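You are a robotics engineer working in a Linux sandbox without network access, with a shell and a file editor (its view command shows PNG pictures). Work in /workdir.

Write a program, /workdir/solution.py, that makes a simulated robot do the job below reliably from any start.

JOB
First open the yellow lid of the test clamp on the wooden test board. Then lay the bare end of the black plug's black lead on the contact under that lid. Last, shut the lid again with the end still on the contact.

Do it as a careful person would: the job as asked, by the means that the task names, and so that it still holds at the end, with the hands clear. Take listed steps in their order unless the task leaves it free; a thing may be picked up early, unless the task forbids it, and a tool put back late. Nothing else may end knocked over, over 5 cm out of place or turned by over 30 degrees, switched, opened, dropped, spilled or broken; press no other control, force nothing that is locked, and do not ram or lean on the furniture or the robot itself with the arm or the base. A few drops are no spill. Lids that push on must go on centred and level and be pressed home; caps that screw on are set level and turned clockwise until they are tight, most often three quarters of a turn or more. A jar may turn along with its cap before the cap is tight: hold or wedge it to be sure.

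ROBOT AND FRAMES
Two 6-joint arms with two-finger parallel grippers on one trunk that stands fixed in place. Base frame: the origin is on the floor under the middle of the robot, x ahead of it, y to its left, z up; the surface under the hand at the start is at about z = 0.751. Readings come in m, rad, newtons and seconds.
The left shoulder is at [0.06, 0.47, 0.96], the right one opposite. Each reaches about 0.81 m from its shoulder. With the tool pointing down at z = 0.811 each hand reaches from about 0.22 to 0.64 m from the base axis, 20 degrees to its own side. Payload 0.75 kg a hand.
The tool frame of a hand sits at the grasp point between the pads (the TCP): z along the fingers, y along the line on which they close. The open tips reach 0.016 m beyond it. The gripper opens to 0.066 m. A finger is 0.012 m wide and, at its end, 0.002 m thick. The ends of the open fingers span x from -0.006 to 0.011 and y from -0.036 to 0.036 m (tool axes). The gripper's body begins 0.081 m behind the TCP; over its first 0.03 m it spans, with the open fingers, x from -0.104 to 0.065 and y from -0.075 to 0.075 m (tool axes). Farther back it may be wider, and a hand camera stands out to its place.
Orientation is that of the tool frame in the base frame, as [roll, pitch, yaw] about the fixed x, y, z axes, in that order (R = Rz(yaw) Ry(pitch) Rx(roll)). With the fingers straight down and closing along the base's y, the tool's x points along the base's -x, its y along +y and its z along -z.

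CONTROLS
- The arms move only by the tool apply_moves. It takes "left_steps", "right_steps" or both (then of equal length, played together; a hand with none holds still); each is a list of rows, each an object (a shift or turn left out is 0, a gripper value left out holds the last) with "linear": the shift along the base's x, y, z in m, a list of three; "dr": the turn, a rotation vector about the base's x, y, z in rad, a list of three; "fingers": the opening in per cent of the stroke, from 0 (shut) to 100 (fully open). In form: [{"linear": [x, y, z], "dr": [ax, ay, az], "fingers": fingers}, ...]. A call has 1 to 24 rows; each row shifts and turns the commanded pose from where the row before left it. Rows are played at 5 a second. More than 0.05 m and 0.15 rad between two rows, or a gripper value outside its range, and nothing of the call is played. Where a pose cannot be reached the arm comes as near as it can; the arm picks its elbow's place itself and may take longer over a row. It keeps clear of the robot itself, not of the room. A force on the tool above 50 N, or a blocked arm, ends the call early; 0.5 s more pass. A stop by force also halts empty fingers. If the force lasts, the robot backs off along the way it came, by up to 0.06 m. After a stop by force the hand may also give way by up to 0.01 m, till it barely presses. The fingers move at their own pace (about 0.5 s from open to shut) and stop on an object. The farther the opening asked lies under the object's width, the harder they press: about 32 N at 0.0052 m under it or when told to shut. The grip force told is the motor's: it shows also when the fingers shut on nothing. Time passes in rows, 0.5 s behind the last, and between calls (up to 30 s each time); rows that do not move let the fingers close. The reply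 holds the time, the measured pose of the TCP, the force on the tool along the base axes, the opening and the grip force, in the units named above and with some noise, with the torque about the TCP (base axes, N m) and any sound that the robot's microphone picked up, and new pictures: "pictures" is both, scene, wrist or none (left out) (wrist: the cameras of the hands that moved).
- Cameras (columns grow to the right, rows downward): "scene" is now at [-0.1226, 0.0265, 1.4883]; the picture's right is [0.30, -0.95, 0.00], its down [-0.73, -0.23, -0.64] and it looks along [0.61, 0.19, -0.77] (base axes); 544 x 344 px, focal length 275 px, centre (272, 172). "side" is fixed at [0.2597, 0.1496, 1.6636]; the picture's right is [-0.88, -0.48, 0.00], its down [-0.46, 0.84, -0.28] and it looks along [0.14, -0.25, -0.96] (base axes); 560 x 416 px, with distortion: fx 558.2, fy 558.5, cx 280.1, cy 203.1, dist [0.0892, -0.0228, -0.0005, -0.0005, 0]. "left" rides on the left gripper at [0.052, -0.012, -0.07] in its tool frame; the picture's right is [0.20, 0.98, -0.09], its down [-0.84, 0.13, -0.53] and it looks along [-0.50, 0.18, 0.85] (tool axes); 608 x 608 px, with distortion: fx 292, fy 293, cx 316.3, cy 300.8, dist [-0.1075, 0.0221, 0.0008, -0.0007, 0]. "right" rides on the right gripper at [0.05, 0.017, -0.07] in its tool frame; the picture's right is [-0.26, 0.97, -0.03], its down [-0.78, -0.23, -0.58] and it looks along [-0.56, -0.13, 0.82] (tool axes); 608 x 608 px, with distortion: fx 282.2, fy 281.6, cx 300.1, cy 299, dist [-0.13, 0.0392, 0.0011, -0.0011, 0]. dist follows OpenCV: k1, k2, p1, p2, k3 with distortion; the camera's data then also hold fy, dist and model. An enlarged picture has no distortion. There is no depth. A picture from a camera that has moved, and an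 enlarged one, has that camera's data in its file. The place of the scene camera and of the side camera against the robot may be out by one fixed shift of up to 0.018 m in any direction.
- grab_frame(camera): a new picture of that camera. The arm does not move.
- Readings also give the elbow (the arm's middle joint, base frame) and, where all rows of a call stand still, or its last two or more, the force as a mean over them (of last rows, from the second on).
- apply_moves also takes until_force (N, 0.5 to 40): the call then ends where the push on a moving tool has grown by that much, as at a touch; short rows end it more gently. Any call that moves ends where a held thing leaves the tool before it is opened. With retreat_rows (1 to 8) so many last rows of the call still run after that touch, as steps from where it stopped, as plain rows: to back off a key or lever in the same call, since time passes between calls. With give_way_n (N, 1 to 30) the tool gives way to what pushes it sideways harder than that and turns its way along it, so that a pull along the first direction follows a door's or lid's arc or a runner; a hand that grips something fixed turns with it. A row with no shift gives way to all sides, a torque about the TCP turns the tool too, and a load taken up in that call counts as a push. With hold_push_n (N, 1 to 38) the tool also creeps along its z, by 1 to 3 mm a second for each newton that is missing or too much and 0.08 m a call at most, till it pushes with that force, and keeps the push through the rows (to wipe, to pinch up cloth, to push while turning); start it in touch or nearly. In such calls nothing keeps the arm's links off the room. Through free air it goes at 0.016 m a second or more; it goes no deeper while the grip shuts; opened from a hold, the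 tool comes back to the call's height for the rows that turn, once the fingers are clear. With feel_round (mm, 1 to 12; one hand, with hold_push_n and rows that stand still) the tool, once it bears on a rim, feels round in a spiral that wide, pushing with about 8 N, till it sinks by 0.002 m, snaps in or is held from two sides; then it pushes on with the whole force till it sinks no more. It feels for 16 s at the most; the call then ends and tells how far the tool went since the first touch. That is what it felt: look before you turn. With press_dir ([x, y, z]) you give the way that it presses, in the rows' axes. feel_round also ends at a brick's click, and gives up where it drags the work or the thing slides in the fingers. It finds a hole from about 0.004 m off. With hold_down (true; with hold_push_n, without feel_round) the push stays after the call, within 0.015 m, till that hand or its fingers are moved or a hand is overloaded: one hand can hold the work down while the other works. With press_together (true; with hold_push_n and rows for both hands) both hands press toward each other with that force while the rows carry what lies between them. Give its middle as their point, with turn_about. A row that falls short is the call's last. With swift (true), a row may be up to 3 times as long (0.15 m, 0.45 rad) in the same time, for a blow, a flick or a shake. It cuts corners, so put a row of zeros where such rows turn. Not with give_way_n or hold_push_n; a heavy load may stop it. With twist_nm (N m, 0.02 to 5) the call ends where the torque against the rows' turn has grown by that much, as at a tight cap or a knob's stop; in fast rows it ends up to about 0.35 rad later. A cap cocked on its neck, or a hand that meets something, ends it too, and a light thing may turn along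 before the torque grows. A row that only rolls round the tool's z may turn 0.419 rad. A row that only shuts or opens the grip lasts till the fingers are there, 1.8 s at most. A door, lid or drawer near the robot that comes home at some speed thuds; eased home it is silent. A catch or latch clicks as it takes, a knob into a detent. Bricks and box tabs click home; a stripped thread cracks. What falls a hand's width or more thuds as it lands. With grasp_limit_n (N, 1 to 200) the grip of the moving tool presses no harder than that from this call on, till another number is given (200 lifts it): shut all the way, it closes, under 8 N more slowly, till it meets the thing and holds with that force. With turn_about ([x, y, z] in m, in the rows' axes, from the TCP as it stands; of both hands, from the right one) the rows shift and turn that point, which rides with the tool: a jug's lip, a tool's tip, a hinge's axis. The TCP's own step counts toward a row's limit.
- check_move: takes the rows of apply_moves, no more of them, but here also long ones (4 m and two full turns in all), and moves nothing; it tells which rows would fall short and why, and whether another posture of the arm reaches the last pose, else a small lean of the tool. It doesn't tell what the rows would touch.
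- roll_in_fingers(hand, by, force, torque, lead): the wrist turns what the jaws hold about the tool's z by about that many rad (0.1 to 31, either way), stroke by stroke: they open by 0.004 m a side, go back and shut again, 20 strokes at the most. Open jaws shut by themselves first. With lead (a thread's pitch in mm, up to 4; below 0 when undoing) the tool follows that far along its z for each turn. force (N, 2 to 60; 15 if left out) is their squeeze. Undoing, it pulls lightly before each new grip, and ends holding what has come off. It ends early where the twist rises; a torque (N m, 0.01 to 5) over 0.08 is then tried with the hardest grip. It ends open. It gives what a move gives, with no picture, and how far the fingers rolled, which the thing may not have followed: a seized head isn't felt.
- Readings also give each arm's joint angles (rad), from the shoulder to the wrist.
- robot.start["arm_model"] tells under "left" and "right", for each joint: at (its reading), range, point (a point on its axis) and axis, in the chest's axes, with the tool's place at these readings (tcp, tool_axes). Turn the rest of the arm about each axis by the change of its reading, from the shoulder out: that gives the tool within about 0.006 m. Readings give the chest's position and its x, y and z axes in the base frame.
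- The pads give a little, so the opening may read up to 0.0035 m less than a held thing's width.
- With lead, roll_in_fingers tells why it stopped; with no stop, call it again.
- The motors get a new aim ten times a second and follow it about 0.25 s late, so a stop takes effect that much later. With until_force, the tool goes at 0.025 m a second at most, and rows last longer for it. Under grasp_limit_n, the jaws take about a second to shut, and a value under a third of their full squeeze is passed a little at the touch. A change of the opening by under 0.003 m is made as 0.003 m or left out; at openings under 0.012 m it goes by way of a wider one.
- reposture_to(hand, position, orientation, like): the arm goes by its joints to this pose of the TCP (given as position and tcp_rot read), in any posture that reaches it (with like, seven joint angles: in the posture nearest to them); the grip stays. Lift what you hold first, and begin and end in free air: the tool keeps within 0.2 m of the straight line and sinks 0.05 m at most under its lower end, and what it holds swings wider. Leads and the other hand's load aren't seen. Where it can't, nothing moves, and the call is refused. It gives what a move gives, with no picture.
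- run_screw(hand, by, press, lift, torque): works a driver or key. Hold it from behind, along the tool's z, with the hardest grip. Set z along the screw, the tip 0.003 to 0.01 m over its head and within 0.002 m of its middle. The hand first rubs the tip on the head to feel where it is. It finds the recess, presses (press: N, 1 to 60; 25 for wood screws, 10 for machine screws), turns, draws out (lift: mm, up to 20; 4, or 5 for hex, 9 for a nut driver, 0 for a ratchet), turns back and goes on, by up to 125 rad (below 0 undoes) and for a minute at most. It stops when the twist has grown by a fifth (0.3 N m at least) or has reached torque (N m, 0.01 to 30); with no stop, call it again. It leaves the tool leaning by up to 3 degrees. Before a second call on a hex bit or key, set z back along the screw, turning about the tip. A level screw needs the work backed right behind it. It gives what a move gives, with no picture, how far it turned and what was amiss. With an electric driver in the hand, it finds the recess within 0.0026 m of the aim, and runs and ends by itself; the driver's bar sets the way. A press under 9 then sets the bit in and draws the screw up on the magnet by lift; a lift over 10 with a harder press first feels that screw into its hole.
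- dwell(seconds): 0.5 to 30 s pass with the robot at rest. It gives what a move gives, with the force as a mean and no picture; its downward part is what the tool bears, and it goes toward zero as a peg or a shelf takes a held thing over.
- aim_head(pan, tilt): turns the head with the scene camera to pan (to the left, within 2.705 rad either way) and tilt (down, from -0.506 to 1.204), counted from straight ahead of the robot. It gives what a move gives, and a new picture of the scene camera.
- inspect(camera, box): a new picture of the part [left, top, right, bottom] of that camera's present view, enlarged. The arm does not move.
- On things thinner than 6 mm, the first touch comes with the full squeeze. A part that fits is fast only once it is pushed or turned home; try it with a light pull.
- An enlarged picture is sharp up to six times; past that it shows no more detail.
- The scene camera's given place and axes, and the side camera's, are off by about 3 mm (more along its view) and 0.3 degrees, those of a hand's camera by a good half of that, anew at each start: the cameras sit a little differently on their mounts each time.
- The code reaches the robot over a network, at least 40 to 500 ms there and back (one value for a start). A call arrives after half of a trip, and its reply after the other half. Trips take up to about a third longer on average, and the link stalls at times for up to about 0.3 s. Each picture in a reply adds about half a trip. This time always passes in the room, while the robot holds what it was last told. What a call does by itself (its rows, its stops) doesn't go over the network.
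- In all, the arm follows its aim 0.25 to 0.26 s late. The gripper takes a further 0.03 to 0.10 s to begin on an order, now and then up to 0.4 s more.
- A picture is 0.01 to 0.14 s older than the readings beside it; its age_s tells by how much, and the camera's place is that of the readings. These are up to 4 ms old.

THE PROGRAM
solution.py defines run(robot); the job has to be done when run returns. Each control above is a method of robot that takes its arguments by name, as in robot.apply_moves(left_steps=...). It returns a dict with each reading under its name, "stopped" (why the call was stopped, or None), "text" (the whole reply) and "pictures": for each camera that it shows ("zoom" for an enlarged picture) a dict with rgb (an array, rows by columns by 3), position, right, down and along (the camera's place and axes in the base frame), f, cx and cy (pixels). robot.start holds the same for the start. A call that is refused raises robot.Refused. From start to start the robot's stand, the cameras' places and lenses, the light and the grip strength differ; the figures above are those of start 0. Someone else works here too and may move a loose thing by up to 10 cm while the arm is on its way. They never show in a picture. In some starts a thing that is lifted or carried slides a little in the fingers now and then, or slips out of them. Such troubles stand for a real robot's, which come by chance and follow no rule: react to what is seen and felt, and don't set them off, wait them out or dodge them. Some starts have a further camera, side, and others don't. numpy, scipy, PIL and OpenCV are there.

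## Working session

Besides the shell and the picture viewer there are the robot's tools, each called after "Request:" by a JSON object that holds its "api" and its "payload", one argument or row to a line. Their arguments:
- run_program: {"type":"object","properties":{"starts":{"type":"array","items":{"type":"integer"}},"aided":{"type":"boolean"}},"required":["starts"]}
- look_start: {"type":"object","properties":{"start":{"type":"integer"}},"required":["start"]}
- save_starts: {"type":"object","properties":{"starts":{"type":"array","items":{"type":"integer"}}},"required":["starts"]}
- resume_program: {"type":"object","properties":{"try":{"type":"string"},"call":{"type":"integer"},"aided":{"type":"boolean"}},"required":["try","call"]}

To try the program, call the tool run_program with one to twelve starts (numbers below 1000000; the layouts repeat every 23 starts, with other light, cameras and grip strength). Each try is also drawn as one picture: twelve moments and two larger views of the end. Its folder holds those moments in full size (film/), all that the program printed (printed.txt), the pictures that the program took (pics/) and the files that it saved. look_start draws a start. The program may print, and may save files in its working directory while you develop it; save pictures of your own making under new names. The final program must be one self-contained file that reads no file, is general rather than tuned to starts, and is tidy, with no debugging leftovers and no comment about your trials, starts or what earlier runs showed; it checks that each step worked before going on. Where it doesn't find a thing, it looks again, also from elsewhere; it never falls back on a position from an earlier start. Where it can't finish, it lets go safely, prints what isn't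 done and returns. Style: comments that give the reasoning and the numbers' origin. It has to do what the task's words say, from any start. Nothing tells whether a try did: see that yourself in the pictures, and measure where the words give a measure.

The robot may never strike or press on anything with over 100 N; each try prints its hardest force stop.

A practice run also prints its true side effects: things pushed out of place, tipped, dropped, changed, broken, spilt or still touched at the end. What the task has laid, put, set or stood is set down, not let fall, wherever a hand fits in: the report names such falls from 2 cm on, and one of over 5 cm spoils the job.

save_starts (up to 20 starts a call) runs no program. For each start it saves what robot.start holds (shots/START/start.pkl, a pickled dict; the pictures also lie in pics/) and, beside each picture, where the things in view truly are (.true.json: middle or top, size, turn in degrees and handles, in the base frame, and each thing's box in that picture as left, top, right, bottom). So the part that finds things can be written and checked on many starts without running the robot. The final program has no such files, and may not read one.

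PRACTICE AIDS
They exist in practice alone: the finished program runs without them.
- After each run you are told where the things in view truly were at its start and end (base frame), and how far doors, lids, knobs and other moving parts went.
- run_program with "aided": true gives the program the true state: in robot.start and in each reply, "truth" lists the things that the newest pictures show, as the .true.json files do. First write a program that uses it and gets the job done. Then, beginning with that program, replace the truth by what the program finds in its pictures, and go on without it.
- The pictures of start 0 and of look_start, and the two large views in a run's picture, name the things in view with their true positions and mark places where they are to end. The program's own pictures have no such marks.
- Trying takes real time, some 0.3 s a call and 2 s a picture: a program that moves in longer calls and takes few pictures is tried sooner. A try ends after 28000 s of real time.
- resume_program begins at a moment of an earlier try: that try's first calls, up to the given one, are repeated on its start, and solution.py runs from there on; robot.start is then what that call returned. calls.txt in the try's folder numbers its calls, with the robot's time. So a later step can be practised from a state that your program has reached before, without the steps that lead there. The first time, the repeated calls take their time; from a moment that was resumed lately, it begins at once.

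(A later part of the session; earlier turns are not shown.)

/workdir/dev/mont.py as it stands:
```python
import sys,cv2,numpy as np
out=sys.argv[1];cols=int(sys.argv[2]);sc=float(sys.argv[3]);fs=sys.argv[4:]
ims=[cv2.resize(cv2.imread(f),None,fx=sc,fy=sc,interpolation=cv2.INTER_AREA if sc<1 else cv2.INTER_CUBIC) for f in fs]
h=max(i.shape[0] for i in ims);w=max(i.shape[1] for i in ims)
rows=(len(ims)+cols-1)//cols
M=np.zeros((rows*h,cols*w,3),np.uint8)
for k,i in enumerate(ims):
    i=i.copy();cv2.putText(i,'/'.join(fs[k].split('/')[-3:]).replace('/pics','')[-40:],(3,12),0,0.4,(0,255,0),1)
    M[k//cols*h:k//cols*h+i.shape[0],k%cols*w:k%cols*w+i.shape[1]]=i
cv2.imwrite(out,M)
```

Request:
{"api": "run_program", "payload": {
  "starts": [10,12,13,18,14,17],
  "aided": true
}}

```text
start 10: the program ran to its end; ended at 102 s after 60 calls; force stops 0; side effects: none; picture: runs/009_start10/film.png
truly, at the start (base frame, m): test clamp lid middle [0.469, -0.042, 0.784], turned to -0.0 degrees (shut 0.0, open 100.0); black lead end middle [0.569, -0.184, 0.749], turned 15.0 degrees; test clamp contact top [0.457, -0.041, 0.774], turned -95.0 degrees; blackened bulb middle [0.483, 0.068, 0.836], turned -95.0 degrees; breaker switch middle [0.491, 0.238, 0.816], turned to -28.0 degrees (shut -28.0, open 28.0); black plug lead middle [0.481, -0.259, 0.75]; black plug middle [0.434, -0.381, 0.754], turned 175.0 degrees
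truly, at the end (base frame, m): test clamp lid middle [0.525, -0.046, 0.818], turned to 99.2 degrees (shut 0.0, open 100.0); black lead end middle [0.454, -0.045, 0.779], turned 46.0 degrees; test clamp contact top [0.457, -0.041, 0.774], turned -95.0 degrees; black plug middle [0.427, -0.283, 0.754], turned -162.0 degrees; black plug lead middle [0.416, -0.153, 0.76]; breaker switch middle [0.491, 0.238, 0.816], turned to -28.0 degrees (shut -28.0, open 28.0); white plug middle [0.466, 0.389, 0.754], turned 175.0 degrees
truly, parts that move: test clamp lid turns from 0 (shut) to 100 (open) degrees: -0 at the start, -0 to 100 on the way, 99.2 at the end; breaker switch turns from -28 (shut) to 28 (open) degrees: -28 at the start, -28 to -28 on the way, -28 at the end
 end [  69 -134    2] 20 0 rear 2
  to [ -60. -300.  330.] off [ 0.8 -9.3  0.8] 0.066 #30 F[ 1  1 -8] lid 99.2 end [  69 -134    2] 20 0 rear 2
lid 99.0 0.25305455167528607
end [ 0.06633539 -0.1344736   0.002     ] 17.587304974313255
  to [  61. -136.  110.] off [ -6.5  -1.1 -10.9] 0.066 #34 F[-9 -8  5] lid 99.2 end [  69 -134    2] 20 0 rear 2
fix 132 [-0.1  1.   4.6 -0.2 -0.  -0.7]
  to [  61. -136.   40.] off [0.5 1.1 2.5] 0.066 #36 F[-10  -6   8] lid 99.2 end [  69 -134    2] 20 0 rear 2
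  to [  61. -136.   40.] off [-0.2 -0.1 -1.3] 0.066 #37 F[-8 -8  7] lid 99.2 end [  69 -134    2] 20 0 rear 2
fix 125 [ 0.1 -1.  -0.3 -0.2  0.1 -0.2]
  to [  61. -136.   15.] off [0.5 1.4 2.1] 0.0232 #39 F[-10  -4   8] lid 99.2 end [  69 -134    2] 20 0 rear 2
  to [  61. -136.   15.] off [-0.2  0.2 -1.1] 0.0232 #40 F[-5 -3  6] lid 99.2 end [  69 -134    2] 20 0 rear 2
  to [  61. -136.    6.] off [0.  0.2 0.4] 0.0232 #41 F[-9 -7  8] lid 99.2 end [  69 -134    2] 20 0 rear 2
  to [  61. -136.    2.] off [0.8 0.8 4.4] 0.0232 #42 F[-9 -7 11] lid 99.2 end [  69 -134    2] 20 0 rear 2
  to [  61. -136.   -2.] off [2.  1.4 8.3] 0.0232 #43 F[-9 -8 14] lid 99.2 end [  69 -134    2] 20 0 rear 2
  to [  61. -136.   -2.] off [2.1 2.5 8.3] 0.0053 #44 F[-9 -6 10] lid 99.2 end [  69 -133    2] 19 0 rear 2
  to [  46. -146.   55.] off [-0.8  0.4  1.1] 0.0053 #46 F[ 12   7 -11] lid 99.2 end [  51 -144   51] 19 1 rear 52
  to [-64. -90.  60.] off [-9.2  3.6 -0.5] 0.0053 #48 F[-11 -10   3] lid 99.2 end [-73 -76  55] 65 26 rear 62
  to [-64. -30.  60.] off [-5.5  3.7 -1.6] 0.0053 #49 F[-12 -14   2] lid 99.2 end [-69 -16  54] 64 25 rear 61
fix 248 [-1.6  7.   0.6  2.4 -0.1  1.2]
  to [-64.  -8.  45.] off [ 1.2 -0.3 -0.2] 0.0053 #51 F[-14 -16   2] lid 99.2 end [-62  -5  39] 61 28 rear 46
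  to [-64.  -8.  35.] off [0.6 0.7 1.3] 0.0053 #52 F[2 2 7] lid 99.2 end [-62  -4  33] 60 18 rear 38
  to [-64.  -8.  31.] off [0.4 0.5 0. ] 0.0053 #53 F[0 0 7] lid 99.2 end [-61  -4  30] 60 7 rear 32
  to [-64.  -8.  28.] off [0.7 0.9 1.2] 0.0053 #54 F[3 3 7] lid 99.2 end [-61  -3  29] 60 3 rear 30
  to [-64.  -8.  28.] off [-0.6  1.5 -0.1] 0.0139 #56 F[ 8 10 10] lid 99.2 end [-59  -5  33] 52 10 rear 31
  to [-70. -60. 150.] off [2.7 0.3 2.8] 0.0143 #57 F[13 13 -3] lid 99.2 end [-58  -5  32] 51 10 rear 30
  to [ -60. -300.  330.] off [ 1.2 -0.4  6.9] 0.0143 #58 F[ 1  3 -9] lid 99.2 end [-58  -5  32] 51 10 rear 30
variant 42 None 60 15 (-64, -8) 22 #60 F[ 1  3 -9] lid 99.2 end [-58  -5  32] 51 10 rear 30

start 12: the program ran to its end; ended at 95 s after 58 calls; force stops 0; side effects: none; picture: runs/009_start12/film.png
truly, at the start (base frame, m): test clamp lid middle [0.442, -0.043, 0.795], turned to 17.5 degrees (shut 0.0, open 100.0); black lead end middle [0.539, -0.184, 0.748], turned 16.0 degrees; test clamp contact top [0.425, -0.042, 0.773], turned -94.0 degrees; blackened bulb middle [0.45, 0.066, 0.835], turned -94.0 degrees; breaker switch middle [0.455, 0.237, 0.815], turned to -28.0 degrees (shut -28.0, open 28.0); black plug lead middle [0.453, -0.26, 0.749]; white lead end middle [0.481, 0.341, 0.748], turned -102.0 degrees; black plug middle [0.408, -0.383, 0.753], turned 176.0 degrees; white plug middle [0.428, 0.388, 0.753], turned 176.0 degrees
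truly, at the end (base frame, m): test clamp lid middle [0.493, -0.047, 0.817], turned to 98.8 degrees (shut 0.0, open 100.0); black lead end middle [0.419, -0.045, 0.775], turned 51.0 degrees; test clamp contact top [0.425, -0.042, 0.773], turned -94.0 degrees; black plug middle [0.402, -0.286, 0.753], turned -160.0 degrees; black plug lead middle [0.387, -0.156, 0.759]; breaker switch middle [0.455, 0.237, 0.815], turned to -28.0 degrees (shut -28.0, open 28.0); white plug middle [0.428, 0.388, 0.753], turned 176.0 degrees; white lead end middle [0.481, 0.341, 0.748], turned -102.0 degrees
truly, parts that move: test clamp lid turns from 0 (shut) to 100 (open) degrees: 17.5 at the start, 17.5 to 100 on the way, 98.8 at the end; breaker switch turns from -28 (shut) to 28 (open) degrees: -28 at the start, -28 to -28 on the way, -28 at the end
2
  to [-70. -60. 200.] off [0.5 0.4 3.2] 0.066 #27 F[ 9 12 -2] lid 98.8 end [  68 -134    2] 20 0 rear 2
  to [ -60. -300.  330.] off [ 2.2 -8.1  0.9] 0.066 #28 F[ -2   0 -10] lid 98.8 end [  68 -134    2] 20 0 rear 2
lid 97.0 0.2011469412541044
end [ 0.06588277 -0.13416943  0.002     ] 23.45156311858896
  to [  60. -137.  110.] off [ -4.8  -1.9 -10.1] 0.066 #32 F[-13 -10   2] lid 98.8 end [  68 -134    2] 20 0 rear 2
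fix 150 [-7.6  3.  -0.7  0.4  0.1 -0.1]
  to [  60. -137.   40.] off [-0.2  0.5 -0. ] 0.066 #34 F[-13  -8   6] lid 98.8 end [  68 -134    2] 20 0 rear 2
fix 106 [ 0.2 -0.2  0.2 -0.2 -0.1 -0.3]
  to [  60. -137.   15.] off [-0.3 -1.   0. ] 0.0231 #36 F[3 3 5] lid 98.8 end [  68 -134    2] 20 0 rear 2
  to [  60. -137.    6.] off [ 0.9 -0.8  0.7] 0.0231 #37 F[-12  -9   7] lid 98.8 end [  68 -134    2] 20 0 rear 2
  to [  60. -137.    2.] off [ 1.5 -0.8  1.8] 0.0231 #38 F[-12 -10   9] lid 98.8 end [  68 -134    2] 20 0 rear 2
  to [  60. -137.   -2.] off [ 1.7 -0.   5.8] 0.0228 #39 F[-15 -11  14] lid 98.8 end [  68 -134    2] 20 0 rear 2
  to [  60. -137.   -2.] off [1.3 2.4 6.1] 0.0056 #40 F[-13  -7  10] lid 98.8 end [  69 -133    2] 22 1 rear 2
  to [  45. -147.   55.] off [0.5 0.9 2.1] 0.0053 #42 F[14 10 -8] lid 98.8 end [  53 -145   55] 23 1 rear 55
  to [ -50. -110.   55.] off [ 2.8 -4.7 -0. ] 0.0053 #44 F[-19 -19   0] lid 98.8 end [ -46 -111   53] 69 49 rear 63
  to [-64. -90.  60.] off [-0.5  1.1  1.8] 0.0053 #46 F[14 13 -5] lid 98.8 end [-60 -83  60] 61 13 rear 64
  to [-64. -30.  60.] off [-0.2 -1.4 -3.2] 0.0053 #47 F[-14 -14   1] lid 98.8 end [-60 -26  56] 61 13 rear 59
fix 229 [1.  0.8 0.3 1.1 0.4 0.7]
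  to [-64.  -8.  45.] off [-0.9 -0.9 -0.3] 0.0053 #49 F[-13 -17   1] lid 98.8 end [-62  -5  43] 59 14 rear 47
  to [-64.  -8.  35.] off [-2.5 -0.3 -1.2] 0.0053 #50 F[-5 -6  6] lid 98.8 end [-63  -4  32] 60 14 rear 36
  to [-64.  -8.  31.] off [-2.3  0.4  1.2] 0.0053 #51 F[-5 -5  8] lid 98.8 end [-63  -3  31] 60 10 rear 34
  to [-64.  -8.  28.] off [-2.2  0.4  1. ] 0.0053 #52 F[-6 -8  7] lid 98.8 end [-63  -3  30] 60 2 rear 30
  to [-64.  -8.  28.] off [-1.2  1.5  1.3] 0.0145 #54 F[6 7 0] lid 98.8 end [-61  -3  29] 55 2 rear 29
  to [-70. -60. 150.] off [2.4 2.4 3.9] 0.0145 #55 F[13 15 -3] lid 98.8 end [-61  -3  29] 55 2 rear 29
  to [ -60. -300.  330.] off [ 2.  -2.4  5.2] 0.0145 #56 F[  0   1 -10] lid 98.8 end [-61  -3  29] 55 2 rear 29
variant 30 (70, -20) 60 15 (-64, -8) 22 #58 F[  0   1 -10] lid 98.8 end [-61  -3  29] 55 2 rear 29

start 13: the program ran to its end; ended at 119 s after 63 calls; force stops 0; side effects: none; picture: runs/009_start13/film.png
truly, at the start (base frame, m): test clamp lid middle [0.432, -0.041, 0.797], turned to 13.5 degrees (shut 0.0, open 100.0); black lead end middle [0.544, -0.17, 0.752], turned 22.0 degrees; test clamp contact top [0.417, -0.041, 0.778], turned -88.0 degrees; blackened bulb middle [0.431, 0.069, 0.839], turned -88.0 degrees; black plug lead middle [0.466, -0.255, 0.753]; breaker switch middle [0.419, 0.239, 0.82], turned to -28.0 degrees (shut -28.0, open 28.0); black plug middle [0.434, -0.382, 0.757], turned -178.0 degrees
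truly, at the end (base frame, m): test clamp lid middle [0.484, -0.039, 0.822], turned to 97.5 degrees (shut 0.0, open 100.0); black lead end middle [0.413, -0.04, 0.782], turned 87.0 degrees; test clamp contact top [0.417, -0.041, 0.778], turned -88.0 degrees; black plug middle [0.429, -0.285, 0.757], turned -158.0 degrees; breaker switch middle [0.419, 0.239, 0.82], turned to -28.0 degrees (shut -28.0, open 28.0); black plug lead middle [0.408, -0.156, 0.767]; white plug middle [0.377, 0.387, 0.757], turned -178.0 degrees; white plug lead middle [0.415, 0.462, 0.753]; blackened bulb middle [0.431, 0.069, 0.839], turned -88.0 degrees
truly, parts that move: test clamp lid turns from 0 (shut) to 100 (open) degrees: 13.5 at the start, 13.5 to 99.7 on the way, 97.5 at the end; breaker switch turns from -28 (shut) to 28 (open) degrees: -28 at the start, -28 to -28 on the way, -28 at the end
300.  330.] off [ 2.5 -7.6 -2.1] 0.066 #31 F[-14  -4 -10] lid 97.5 end [  67 -133    2] 20 0 rear 2
lid 96.0 0.21973120491459686
end [ 0.06624124 -0.13338474  0.002     ] 17.157792209728914
  to [  61. -135.  110.] off [-5.2 -0.6 -2. ] 0.066 #35 F[-13 -11   3] lid 97.5 end [  67 -133    2] 20 0 rear 2
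fix 176 [-5.5 -0.9 -2.7 -0.   0.  -0.2]
  to [  61. -135.   40.] off [-0.6 -0.4  0.1] 0.066 #37 F[-14  -9   6] lid 97.5 end [  67 -133    2] 20 0 rear 2
fix 147 [ 0.2 -0.3  0.6  0.1  0.1 -0. ]
  to [  61. -135.   15.] off [ 0.5 -0.7 -0.5] 0.0231 #39 F[-12 -10   7] lid 97.5 end [  67 -133    2] 20 0 rear 2
  to [  61. -135.    6.] off [-0.7 -0.6 -0.4] 0.0231 #40 F[-12 -10   7] lid 97.5 end [  67 -133    2] 20 0 rear 2
  to [  61. -135.    2.] off [ 0.7 -0.1  0.8] 0.0231 #41 F[-7 -6  8] lid 97.5 end [  67 -133    2] 20 0 rear 2
  to [  61. -135.   -2.] off [1.1 0.1 4.6] 0.0233 #42 F[-13 -10  13] lid 97.5 end [  67 -133    2] 20 0 rear 2
  to [  61. -135.   -2.] off [2.6 1.5 4.9] 0.0052 #43 F[-12 -12  10] lid 97.5 end [  68 -131    2] 19 0 rear 2
  to [  46. -145.   55.] off [ 1.   1.1 -0.5] 0.0052 #45 F[14 11 -9] lid 97.5 end [  51 -141   54] 19 1 rear 54
  to [ -50. -110.   55.] off [-2.  -1.1  2.9] 0.0052 #48 F[-10 -15   1] lid 97.5 end [ -59 -108   53] 144 48 rear 64
  to [-58. -90.  60.] off [-3.6 -4.2 -2.1] 0.0052 #50 F[16 14 -6] lid 97.5 end [-65 -85  57] 87 15 rear 61
  to [-58. -30.  60.] off [ 0.2  0.2 -1. ] 0.0052 #51 F[-15 -16   3] lid 97.5 end [-61 -20  58] 87 15 rear 62
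fix 139 [-0.7  3.6 -0.8  1.2  0.6  0.5]
  to [-58.  -8.  45.] off [-1.4 -1.7 -0.3] 0.0052 #53 F[-14 -15   3] lid 97.5 end [-60  -5  45] 86 16 rear 49
  to [-58.  -8.  45.] off [1.  0.8 0.7] 0.0052 #54 F[-14 -16   2] lid 97.5 end [-58  -2  46] 86 16 rear 49
  to [-58.  -8.  35.] off [-0.3  1.3 -0.7] 0.0052 #55 F[2 2 6] lid 97.5 end [-59  -2  34] 86 16 rear 38
  to [-58.  -8.  31.] off [-0.1  0.9  1.4] 0.0052 #56 F[6 5 7] lid 97.5 end [-59  -2  33] 86 14 rear 36
  to [-58.  -8.  28.] off [-0.   1.3  3.9] 0.0051 #57 F[ 3  3 10] lid 97.5 end [-59  -1  32] 85 13 rear 36
  to [-58.  -8.  28.] off [-2.2  0.1 -2.6] 0.0151 #59 F[-3 -4  4] lid 97.5 end [-59   1  32] 86 11 rear 34
  to [-70. -60. 150.] off [1.3 2.7 1.3] 0.0151 #60 F[13 14 -4] lid 97.5 end [-59   1  32] 85 11 rear 34
  to [ -60. -300.  330.] off [ 1.  -1.9  5.8] 0.0151 #61 F[  0   2 -10] lid 97.5 end [-59   1  32] 85 11 rear 34
variant 30 (140, -20) 85 15 (-58, -8) 22 #63 F[  0   2 -10] lid 97.5 end [-59   1  32] 85 11 rear 34

start 18: the program ran to its end; ended at 104 s after 63 calls; force stops 0; side effects: none; picture: runs/009_start18/film.png
truly, at the start (base frame, m): test clamp lid middle [0.45, -0.035, 0.805], turned to 15.0 degrees (shut 0.0, open 100.0); black lead end middle [0.563, -0.163, 0.76], turned 23.0 degrees; test clamp contact top [0.434, -0.035, 0.785], turned -87.0 degrees; blackened bulb middle [0.446, 0.075, 0.847], turned -87.0 degrees; breaker switch middle [0.431, 0.245, 0.827], turned to -28.0 degrees (shut -28.0, open 28.0); black plug lead middle [0.486, -0.249, 0.761]; black plug middle [0.456, -0.376, 0.765], turned -177.0 degrees; white lead end middle [0.445, 0.352, 0.76], turned -95.0 degrees; white plug middle [0.387, 0.392, 0.765], turned -177.0 degrees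; white plug lead middle [0.425, 0.467, 0.761]
truly, at the end (base frame, m): test clamp lid middle [0.5, -0.032, 0.829], turned to 95.7 degrees (shut 0.0, open 100.0); black lead end middle [0.432, -0.041, 0.79], turned 77.0 degrees; test clamp contact top [0.434, -0.035, 0.785], turned -87.0 degrees; black plug middle [0.453, -0.286, 0.765], turned -151.0 degrees; breaker switch middle [0.431, 0.245, 0.827], turned to -28.0 degrees (shut -28.0, open 28.0); black plug lead middle [0.422, -0.159, 0.773]; white plug middle [0.387, 0.392, 0.765], turned -177.0 degrees; white lead end middle [0.445, 0.352, 0.76], turned -95.0 degrees; white plug lead middle [0.425, 0.467, 0.761]; blackened bulb middle [0.446, 0.075, 0.847], turned -87.0 degrees
truly, parts that move: test clamp lid turns from 0 (shut) to 100 (open) degrees: 15 at the start, 15 to 100 on the way, 95.7 at the end; breaker switch turns from -28 (shut) to 28 (open) degrees: -28 at the start, -28 to -28 on the way, -28 at the end
7
  to [  60. -135.  110.] off [-5.8  4.  -1.8] 0.0661 #33 F[-10  -8   4] lid 95.7 end [  67 -134    2] 20 0 rear 2
fix 112 [-3.3 -2.4 -0.5 -0.6 -0.4 -1.2]
  to [  60. -135.   40.] off [ 0.3 -1.3 -0. ] 0.0661 #35 F[-9 -6  9] lid 95.7 end [  67 -134    2] 20 0 rear 2
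fix 112 [ 0.9 -1.5  1.1  0.1 -0.5 -0.1]
  to [  60. -135.   15.] off [-0.6  2.3  1. ] 0.0231 #37 F[-9 -7  7] lid 95.7 end [  67 -134    2] 20 0 rear 2
  to [  60. -135.   15.] off [ 2.  -1.1  0.5] 0.0231 #38 F[-10  -7   7] lid 95.7 end [  67 -134    2] 20 0 rear 2
  to [  60. -135.   15.] off [-1.8 -0.9 -2. ] 0.0231 #39 F[ 8  4 -5] lid 95.7 end [  67 -134    2] 20 0 rear 2
  to [  60. -135.   15.] off [2.7 0.9 3.6] 0.0231 #40 F[ 0  1 -8] lid 95.7 end [  67 -134    2] 20 0 rear 2
  to [  60. -135.    6.] off [1.1 0.9 1.4] 0.0231 #41 F[-4 -2  6] lid 95.7 end [  67 -134    2] 20 0 rear 2
  to [  60. -135.    2.] off [2.1 0.9 3.6] 0.0231 #42 F[-4 -1  8] lid 95.7 end [  67 -134    2] 20 0 rear 2
  to [  60. -135.   -2.] off [2.7 1.2 7.5] 0.0227 #43 F[-10  -7  13] lid 95.7 end [  67 -134    2] 20 0 rear 2
  to [  60. -135.   -2.] off [ 5.3 -1.4  7.3] 0.0053 #44 F[-4 -3 10] lid 95.7 end [  69 -134    2] 17 1 rear 2
  to [  45. -145.   55.] off [-3.   0.2 -1. ] 0.0053 #46 F[  9   5 -10] lid 95.7 end [  44 -141   49] 17 2 rear 50
  to [ -50. -110.   55.] off [-5.4  4.8  1.4] 0.0053 #49 F[-15 -11   1] lid 95.7 end [-65 -93  53] 134 23 rear 59
  to [-58. -90.  60.] off [-2.6 -1.2  4.5] 0.0053 #51 F[16 11 -5] lid 95.7 end [-67 -79  60] 88 26 rear 66
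  to [-58. -30.  60.] off [-1.2 -0.1 -1.3] 0.0053 #52 F[-13 -15   1] lid 95.7 end [-66 -18  54] 87 27 rear 61
fix 99 [-1.4  9.4 -1.2  0.8  3.4  1.6]
  to [-58.  -8.  45.] off [0.5 0.7 0.7] 0.0053 #54 F[-12 -14   3] lid 95.7 end [-61  -5  42] 84 27 rear 48
  to [-58.  -8.  35.] off [0.2 0.3 2.6] 0.0053 #55 F[ 0 -1  8] lid 95.7 end [-61  -6  34] 84 24 rear 40
  to [-58.  -8.  31.] off [0.1 0.4 2.3] 0.0053 #56 F[ 1 -1  7] lid 95.7 end [-61  -5  32] 84 13 rear 35
  to [-58.  -8.  28.] off [0.5 0.6 2.8] 0.0053 #57 F[3 0 8] lid 95.7 end [-61  -5  31] 84 7 rear 32
  to [-58.  -8.  28.] off [1.  0.5 2.5] 0.0143 #59 F[-2 -4 -1] lid 95.7 end [-57  -5  32] 74 3 rear 32
  to [-70. -60. 150.] off [ 1.8 -1.5  1.2] 0.0143 #60 F[11 11 -2] lid 95.7 end [-57  -5  32] 74 3 rear 32
  to [ -60. -300.  330.] off [4.7 0.1 7.6] 0.0143 #61 F[ 1  0 -7] lid 95.7 end [-57  -5  32] 74 3 rear 32
variant 42 (130, 15) 85 15 (-58, -8) 22 #63 F[ 1  0 -7] lid 95.7 end [-57  -5  32] 74 3 rear 32

start 14: the program ran to its end; ended at 98 s after 61 calls; force stops 0; side effects: none; picture: runs/009_start14/film.png
truly, at the start (base frame, m): test clamp lid middle [0.46, -0.058, 0.804], turned to 13.3 degrees (shut 0.0, open 100.0); black lead end middle [0.559, -0.199, 0.76], turned 16.0 degrees; test clamp contact top [0.445, -0.057, 0.785], turned -94.0 degrees; black plug lead middle [0.473, -0.275, 0.761]; blackened bulb middle [0.469, 0.051, 0.847], turned -94.0 degrees; black plug middle [0.428, -0.398, 0.765], turned 176.0 degrees; breaker switch middle [0.474, 0.221, 0.827], turned to -28.0 degrees (shut -28.0, open 28.0); white lead end middle [0.5, 0.326, 0.76], turned -102.0 degrees
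truly, at the end (base frame, m): test clamp lid middle [0.511, -0.062, 0.829], turned to 96.0 degrees (shut 0.0, open 100.0); black lead end middle [0.445, -0.063, 0.793], turned 60.0 degrees; test clamp contact top [0.445, -0.057, 0.785], turned -94.0 degrees; black plug middle [0.429, -0.309, 0.765], turned -167.0 degrees; black plug lead middle [0.42, -0.176, 0.772]; breaker switch middle [0.474, 0.221, 0.827], turned to -28.0 degrees (shut -28.0, open 28.0); white plug middle [0.447, 0.373, 0.765], turned 176.0 degrees; white plug lead middle [0.493, 0.443, 0.76]; white lead end middle [0.5, 0.326, 0.76], turned -102.0 degrees
truly, parts that move: test clamp lid turns from 0 (shut) to 100 (open) degrees: 13.3 at the start, 13.3 to 100 on the way, 96 at the end; breaker switch turns from -28 (shut) to 28 (open) degrees: -28 at the start, -28 to -28 on the way, -28 at the end
0. -136.  110.] off [-3.3  2.3 -0.5] 0.0661 #33 F[-7 -5  6] lid 96.0 end [  68 -134    2] 20 0 rear 2
fix 115 [-1.7 -6.8 -3.7 -0.7 -0.1 -0.4]
  to [  60. -136.   40.] off [-1.8  1.1  0.7] 0.0661 #35 F[-8 -8  8] lid 96.0 end [  68 -134    2] 20 0 rear 2
  to [  60. -136.   40.] off [ 1.2 -3.4 -0.8] 0.0661 #36 F[-9 -7  6] lid 96.0 end [  68 -134    2] 20 0 rear 2
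  to [  60. -136.   40.] off [-1.3  1.8 -0.7] 0.0661 #37 F[-6 -4  2] lid 96.0 end [  68 -134    2] 20 0 rear 2
  to [  60. -136.   40.] off [ 0.8 -0.2  0.1] 0.0661 #38 F[ 6  4 -8] lid 96.0 end [  68 -134    2] 20 0 rear 2
fix 126 [ 2.6  0.6  2.6  0.4 -1.2 -0.1]
  to [  60. -136.   15.] off [ 0.6 -1.4  0.9] 0.0231 #40 F[-12  -6   8] lid 96.0 end [  68 -134    2] 20 0 rear 2
  to [  60. -136.    6.] off [ 1.5 -1.5 -0. ] 0.0231 #41 F[-8 -6  8] lid 96.0 end [  68 -134    2] 20 0 rear 2
  to [  60. -136.    2.] off [ 2.2 -0.4  3.2] 0.0227 #42 F[-13  -9  16] lid 96.0 end [  68 -134    2] 20 0 rear 2
  to [  60. -136.   -2.] off [2.9 0.5 6.8] 0.0224 #43 F[-18 -11  20] lid 96.0 end [  68 -134    2] 20 0 rear 2
  to [  60. -136.   -2.] off [2.5 3.1 6.7] 0.0053 #44 F[-14  -8  14] lid 96.0 end [  66 -128    2] 23 0 rear 2
  to [  45. -146.   55.] off [-0.9  1.  -0.5] 0.0053 #46 F[ 10   7 -10] lid 96.0 end [  46 -142   48] 23 2 rear 49
  to [-59. -90.  60.] off [-8.4  9.5  3.7] 0.0053 #48 F[-13 -10   1] lid 96.0 end [-80 -71  57] 92 25 rear 63
  to [-59. -30.  60.] off [-6.1  6.6 -0.1] 0.0053 #49 F[-13 -14   0] lid 96.0 end [-77 -14  54] 91 26 rear 60
fix 87 [-7.7  8.2 -1.9 -0.5  3.3  1.8]
  to [-59. -10.  45.] off [-2.8  4.5  0.6] 0.0053 #51 F[-12 -12   3] lid 96.0 end [-65  -5  41] 87 25 rear 47
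  to [-59. -10.  45.] off [-1.3 -1.4 -0.3] 0.0053 #52 F[14 14 -7] lid 96.0 end [-63 -11  39] 85 27 rear 46
  to [-59. -10.  35.] off [1.6 0.5 4.4] 0.0053 #53 F[1 1 9] lid 96.0 end [-61  -9  35] 85 26 rear 41
  to [-59. -10.  31.] off [1.9 1.2 8.2] 0.0053 #54 F[ 0 -1 13] lid 96.0 end [-60  -8  34] 85 26 rear 41
  to [-59. -10.  28.] off [ 2.9  1.6 10.3] 0.0053 #55 F[ 1  0 14] lid 96.0 end [-60  -7  34] 86 23 rear 40
  to [-59. -10.  28.] off [ 0.2 -0.3  0.6] 0.0133 #57 F[2 2 6] lid 96.0 end [-56  -4  32] 69 8 rear 32
  to [-70. -60. 150.] off [ 3.4 -0.4  2. ] 0.0133 #58 F[12 11 -4] lid 96.0 end [-55  -6  35] 64 5 rear 33
  to [ -60. -300.  330.] off [ 2.6 -1.   9.1] 0.0133 #59 F[ 1  2 -9] lid 96.0 end [-55  -6  35] 64 5 rear 33
variant 42 None 85 15 (-59, -10) 20 #61 F[ 1  2 -9] lid 96.0 end [-55  -6  35] 64 5 rear 33

start 17: the program ran to its end; ended at 128 s after 65 calls; force stops 1, the hardest at 50 N; side effects: none; picture: runs/009_start17/film.png
truly, at the start (base frame, m): test clamp lid middle [0.441, -0.012, 0.797], turned to 15.5 degrees (shut 0.0, open 100.0); black lead end middle [0.562, -0.132, 0.751], turned 27.0 degrees; test clamp contact top [0.425, -0.013, 0.777], turned -84.0 degrees; blackened bulb middle [0.429, 0.098, 0.839], turned -84.0 degrees; breaker switch middle [0.404, 0.266, 0.819], turned to -28.0 degrees (shut -28.0, open 28.0); black plug lead middle [0.492, -0.223, 0.753]; white lead end middle [0.41, 0.374, 0.751], turned -92.0 degrees; black plug middle [0.469, -0.351, 0.757], turned -174.0 degrees; white plug middle [0.349, 0.41, 0.757], turned -174.0 degrees; white plug lead middle [0.382, 0.487, 0.752]
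truly, at the end (base frame, m): test clamp lid middle [0.493, -0.006, 0.82], turned to 100.0 degrees (shut 0.0, open 100.0); black lead end middle [0.418, -0.012, 0.78], turned 91.0 degrees; test clamp contact top [0.425, -0.013, 0.777], turned -84.0 degrees; black plug middle [0.453, -0.254, 0.757], turned -150.0 degrees; breaker switch middle [0.404, 0.266, 0.819], turned to -28.0 degrees (shut -28.0, open 28.0); black plug lead middle [0.419, -0.129, 0.765]; white plug middle [0.349, 0.41, 0.757], turned -174.0 degrees; white lead end middle [0.41, 0.374, 0.751], turned -92.0 degrees; blackened bulb middle [0.429, 0.098, 0.839], turned -84.0 degrees; white plug lead middle [0.382, 0.487, 0.752]
truly, parts that move: test clamp lid turns from 0 (shut) to 100 (open) degrees: 15.5 at the start, 15.5 to 100 on the way, 100 at the end; breaker switch turns from -28 (shut) to 28 (open) degrees: -28 at the start, -28 to -28 on the way, -28 at the end
1  0.3 -0.6 -0.2]
  to [  60. -136.   40.] off [-0.5 -1.3  2.5] 0.0659 #36 F[5 2 5] lid 100.0 end [  69 -133    1] 21 0 rear 2
  to [  60. -136.   40.] off [ 1.6 -1.7 -0.2] 0.0659 #37 F[-17 -10   5] lid 100.0 end [  69 -133    1] 21 0 rear 2
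  to [  60. -136.   40.] off [-1.   1.8 -1.3] 0.0659 #38 F[20 14 -7] lid 100.0 end [  69 -133    1] 21 0 rear 2
  to [  60. -136.   40.] off [-0.6 -1.9 -1. ] 0.0659 #39 F[ -3  -1 -10] lid 100.0 end [  69 -133    1] 21 0 rear 2
fix 134 [0.2 0.1 0.4 0.  0.3 0.1]
  to [  60. -136.   15.] off [-1.3  1.   2.9] 0.0227 #41 F[5 3 5] lid 100.0 end [  69 -133    1] 21 0 rear 2
  to [  60. -136.   15.] off [ 0.9 -1.4 -0.9] 0.0227 #42 F[-18 -12   5] lid 100.0 end [  69 -133    1] 21 0 rear 2
  to [  60. -136.    6.] off [ 1.5 -0.1  0.6] 0.0227 #43 F[-14 -10   6] lid 100.0 end [  69 -133    1] 21 0 rear 2
  to [  60. -136.    2.] off [2.7 1.  3.9] 0.0227 #44 F[-6 -4  6] lid 100.0 end [  69 -133    1] 21 0 rear 2
  to [  60. -136.   -2.] off [3.2 1.3 7.8] 0.0227 #45 F[-13  -9  12] lid 100.0 end [  69 -133    1] 21 0 rear 2
  to [  60. -136.   -2.] off [ 6.2 -2.9  8. ] 0.0054 #46 F[-10  -9  10] lid 100.0 end [  73 -135    1] 19 0 rear 1
  to [  45. -146.   55.] off [-0.6  3.4 -1. ] 0.0054 #48 F[18 12 -8] lid 100.0 end [  53 -140   50] 19 1 rear 50
  to [ -50. -110.   55.] off [-3.4  2.8 -1.6] 0.0054 #51 F[13 16 -7] lid 100.0 end [ -49 -102   43] 137 50 rear 54
  to [-66. -90.  60.] off [ 0.7  4.1 -0.6] 0.0054 #53 F[17 15 -6] lid 100.0 end [-57 -83  51] 74 17 rear 55
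  to [-66. -30.  60.] off [-2.2 -0.7 -0.9] 0.0054 #54 F[-16 -17   2] lid 100.0 end [-61 -28  50] 74 17 rear 54
fix 148 [ 4.3 -1.  -5.1 -1.3 -3.  -0.9]
  to [-66.  -8.  45.] off [-0.3  0.6 -0.5] 0.0054 #56 F[-17 -19   2] lid 100.0 end [-65  -3  40] 76 16 rear 44
  to [-66.  -8.  35.] off [0.5 1.  1.3] 0.0054 #57 F[4 4 8] lid 100.0 end [-64  -2  32] 75 15 rear 36
  to [-66.  -8.  31.] off [0.5 0.9 3. ] 0.0054 #58 F[4 3 7] lid 100.0 end [-64  -2  31] 76 11 rear 33
  to [-66.  -8.  28.] off [0.3 0.6 3.9] 0.0054 #59 F[5 4 7] lid 100.0 end [-64  -3  30] 76 5 rear 31
  to [-66.  -8.  28.] off [0.1 0.2 2. ] 0.0147 #61 F[-2 -3  8] lid 100.0 end [-61   1  30] 85 9 rear 32
  to [-70. -60. 150.] off [4.9 1.4 0.2] 0.0144 #62 F[16 16 -2] lid 100.0 end [-61   1  30] 85 9 rear 32
  to [ -60. -300.  330.] off [3.2 3.7 6.8] 0.0144 #63 F[  0   1 -10] lid 100.0 end [-61   1  30] 85 9 rear 32
variant 30 (140, -20) 75 15 (-66, -8) 22 #65 F[  0   1 -10] lid 100.0 end [-61   1  30] 85 9 rear 32
```

```bash
cd /workdir && head -24 runs/009_start17/printed.txt | cut -c1-150; python dev/mont.py /tmp/m.png 4 0.75 $(for s in 10 12 13 18 14 17; do ls runs/009_start$s/pics/*zoom.png | tail -2; done)
```

```text
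lid 16.0 0.19542987530048078
  to [-140.  -20.  130.] off [-9.9 -0.6 -7.6] 0.0659 #8 F[ -6 -14   4] lid 15.5 end [  69 -133    1] 21 0 rear 2
  to [-130.    0.   90.] off [ 0.4 -4.5 -3.3] 0.0659 #9 F[ -6 -14   5] lid 15.5 end [  69 -133    1] 21 0 rear 2
fix 422 [-11.9   2.    7.5   4.    2.   -0.5]
  to [-114.    0.   59.] off [-2.1  1.4  0.6] 0.0659 #11 F[ -7 -14   5] lid 15.5 end [  69 -133    1] 21 0 rear 2
  to [-114.    0.   59.] off [-0.2  0.1  0.2] 0.0659 #12 F[ -7 -15   5] lid 15.5 end [  69 -133    1] 21 0 rear 2
fix 354 [-0.4 -0.6 -1.3 -0.   0.1 -0.1]
  to [-104.    0.   51.] off [-0.6  1.  -1.2] 0.0659 #14 F[ -8 -14   7] lid 15.5 end [  69 -133    1] 21 0 rear 2
  to [-84.   0.  51.] off [-0.6 -0.6  0.1] 0.0659 #15 F[ -8 -13   6] lid 15.5 end [  69 -133    1] 21 0 rear 2
  to [-75.   0.  75.] off [-1.6  0.4 -3. ] 0.0659 #17 F[ -1  -2 -10] lid 26.6 end [  69 -133    1] 21 0 rear 2
  to [-60.   0.  93.] off [-1.1 -1.7 -4.3] 0.0659 #19 F[-1  0 -8] lid 41.4 end [  69 -133    1] 21 0 rear 2
  to [-42.   0. 107.] off [-0.5 -1.9 -3.2] 0.0659 #21 F[-10 -16   3] lid 59.5 end [  69 -133    1] 21 0 rear 2
  to [-20.   0. 115.] off [-2.7 -1.7 -4.1] 0.0659 #23 F[-13 -17   1] lid 74.6 end [  69 -133    1] 21 0 rear 2
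  to [  3.   0. 117.] off [-0.9 -2.8 -5.5] 0.0659 #25 F[-10 -12   4] lid 92.1 end [  69 -133    1] 21 0 rear 2
The right arm was stopped: stopped in row 8 (right hand): the force on the tool passed its limit at 50 N (the readings are from after the stop); the c
  to [ 26.   0. 113.] off [-12.4  -0.3  -5.1] 0.0659 #27 F[-2 -3  1] lid 100.0 end [  69 -133    1] 21 0 rear 2
  to [-70. -60. 200.] off [2.8 1.4 9.1] 0.0659 #29 F[13 16 -4] lid 100.0 end [  69 -133    1] 21 0 rear 2
  to [ -60. -300.  330.] off [ 4.9 -6.3  2.9] 0.0659 #30 F[-19  -6 -12] lid 100.0 end [  69 -133    1] 21 0 rear 2
lid 99.0 0.2129663471874085
end [ 0.06578128 -0.13397957  0.002     ] 18.39104401962802
  to [  60. -136.  110.] off [-1.5 -7.9  4.7] 0.0659 #34 F[-18 -12   1] lid 100.0 end [  69 -133    1] 21 0 rear 2
fix 147 [ 8.7 -3.4  8.1  0.3 -0.6 -0.2]
  to [  60. -136.   40.] off [-0.5 -1.3  2.5] 0.0659 #36 F[5 2 5] lid 100.0 end [  69 -133    1] 21 0 rear 2
  to [  60. -136.   40.] off [ 1.6 -1.7 -0.2] 0.0659 #37 F[-17 -10   5] lid 100.0 end [  69 -133    1] 21 0 rear 2
```

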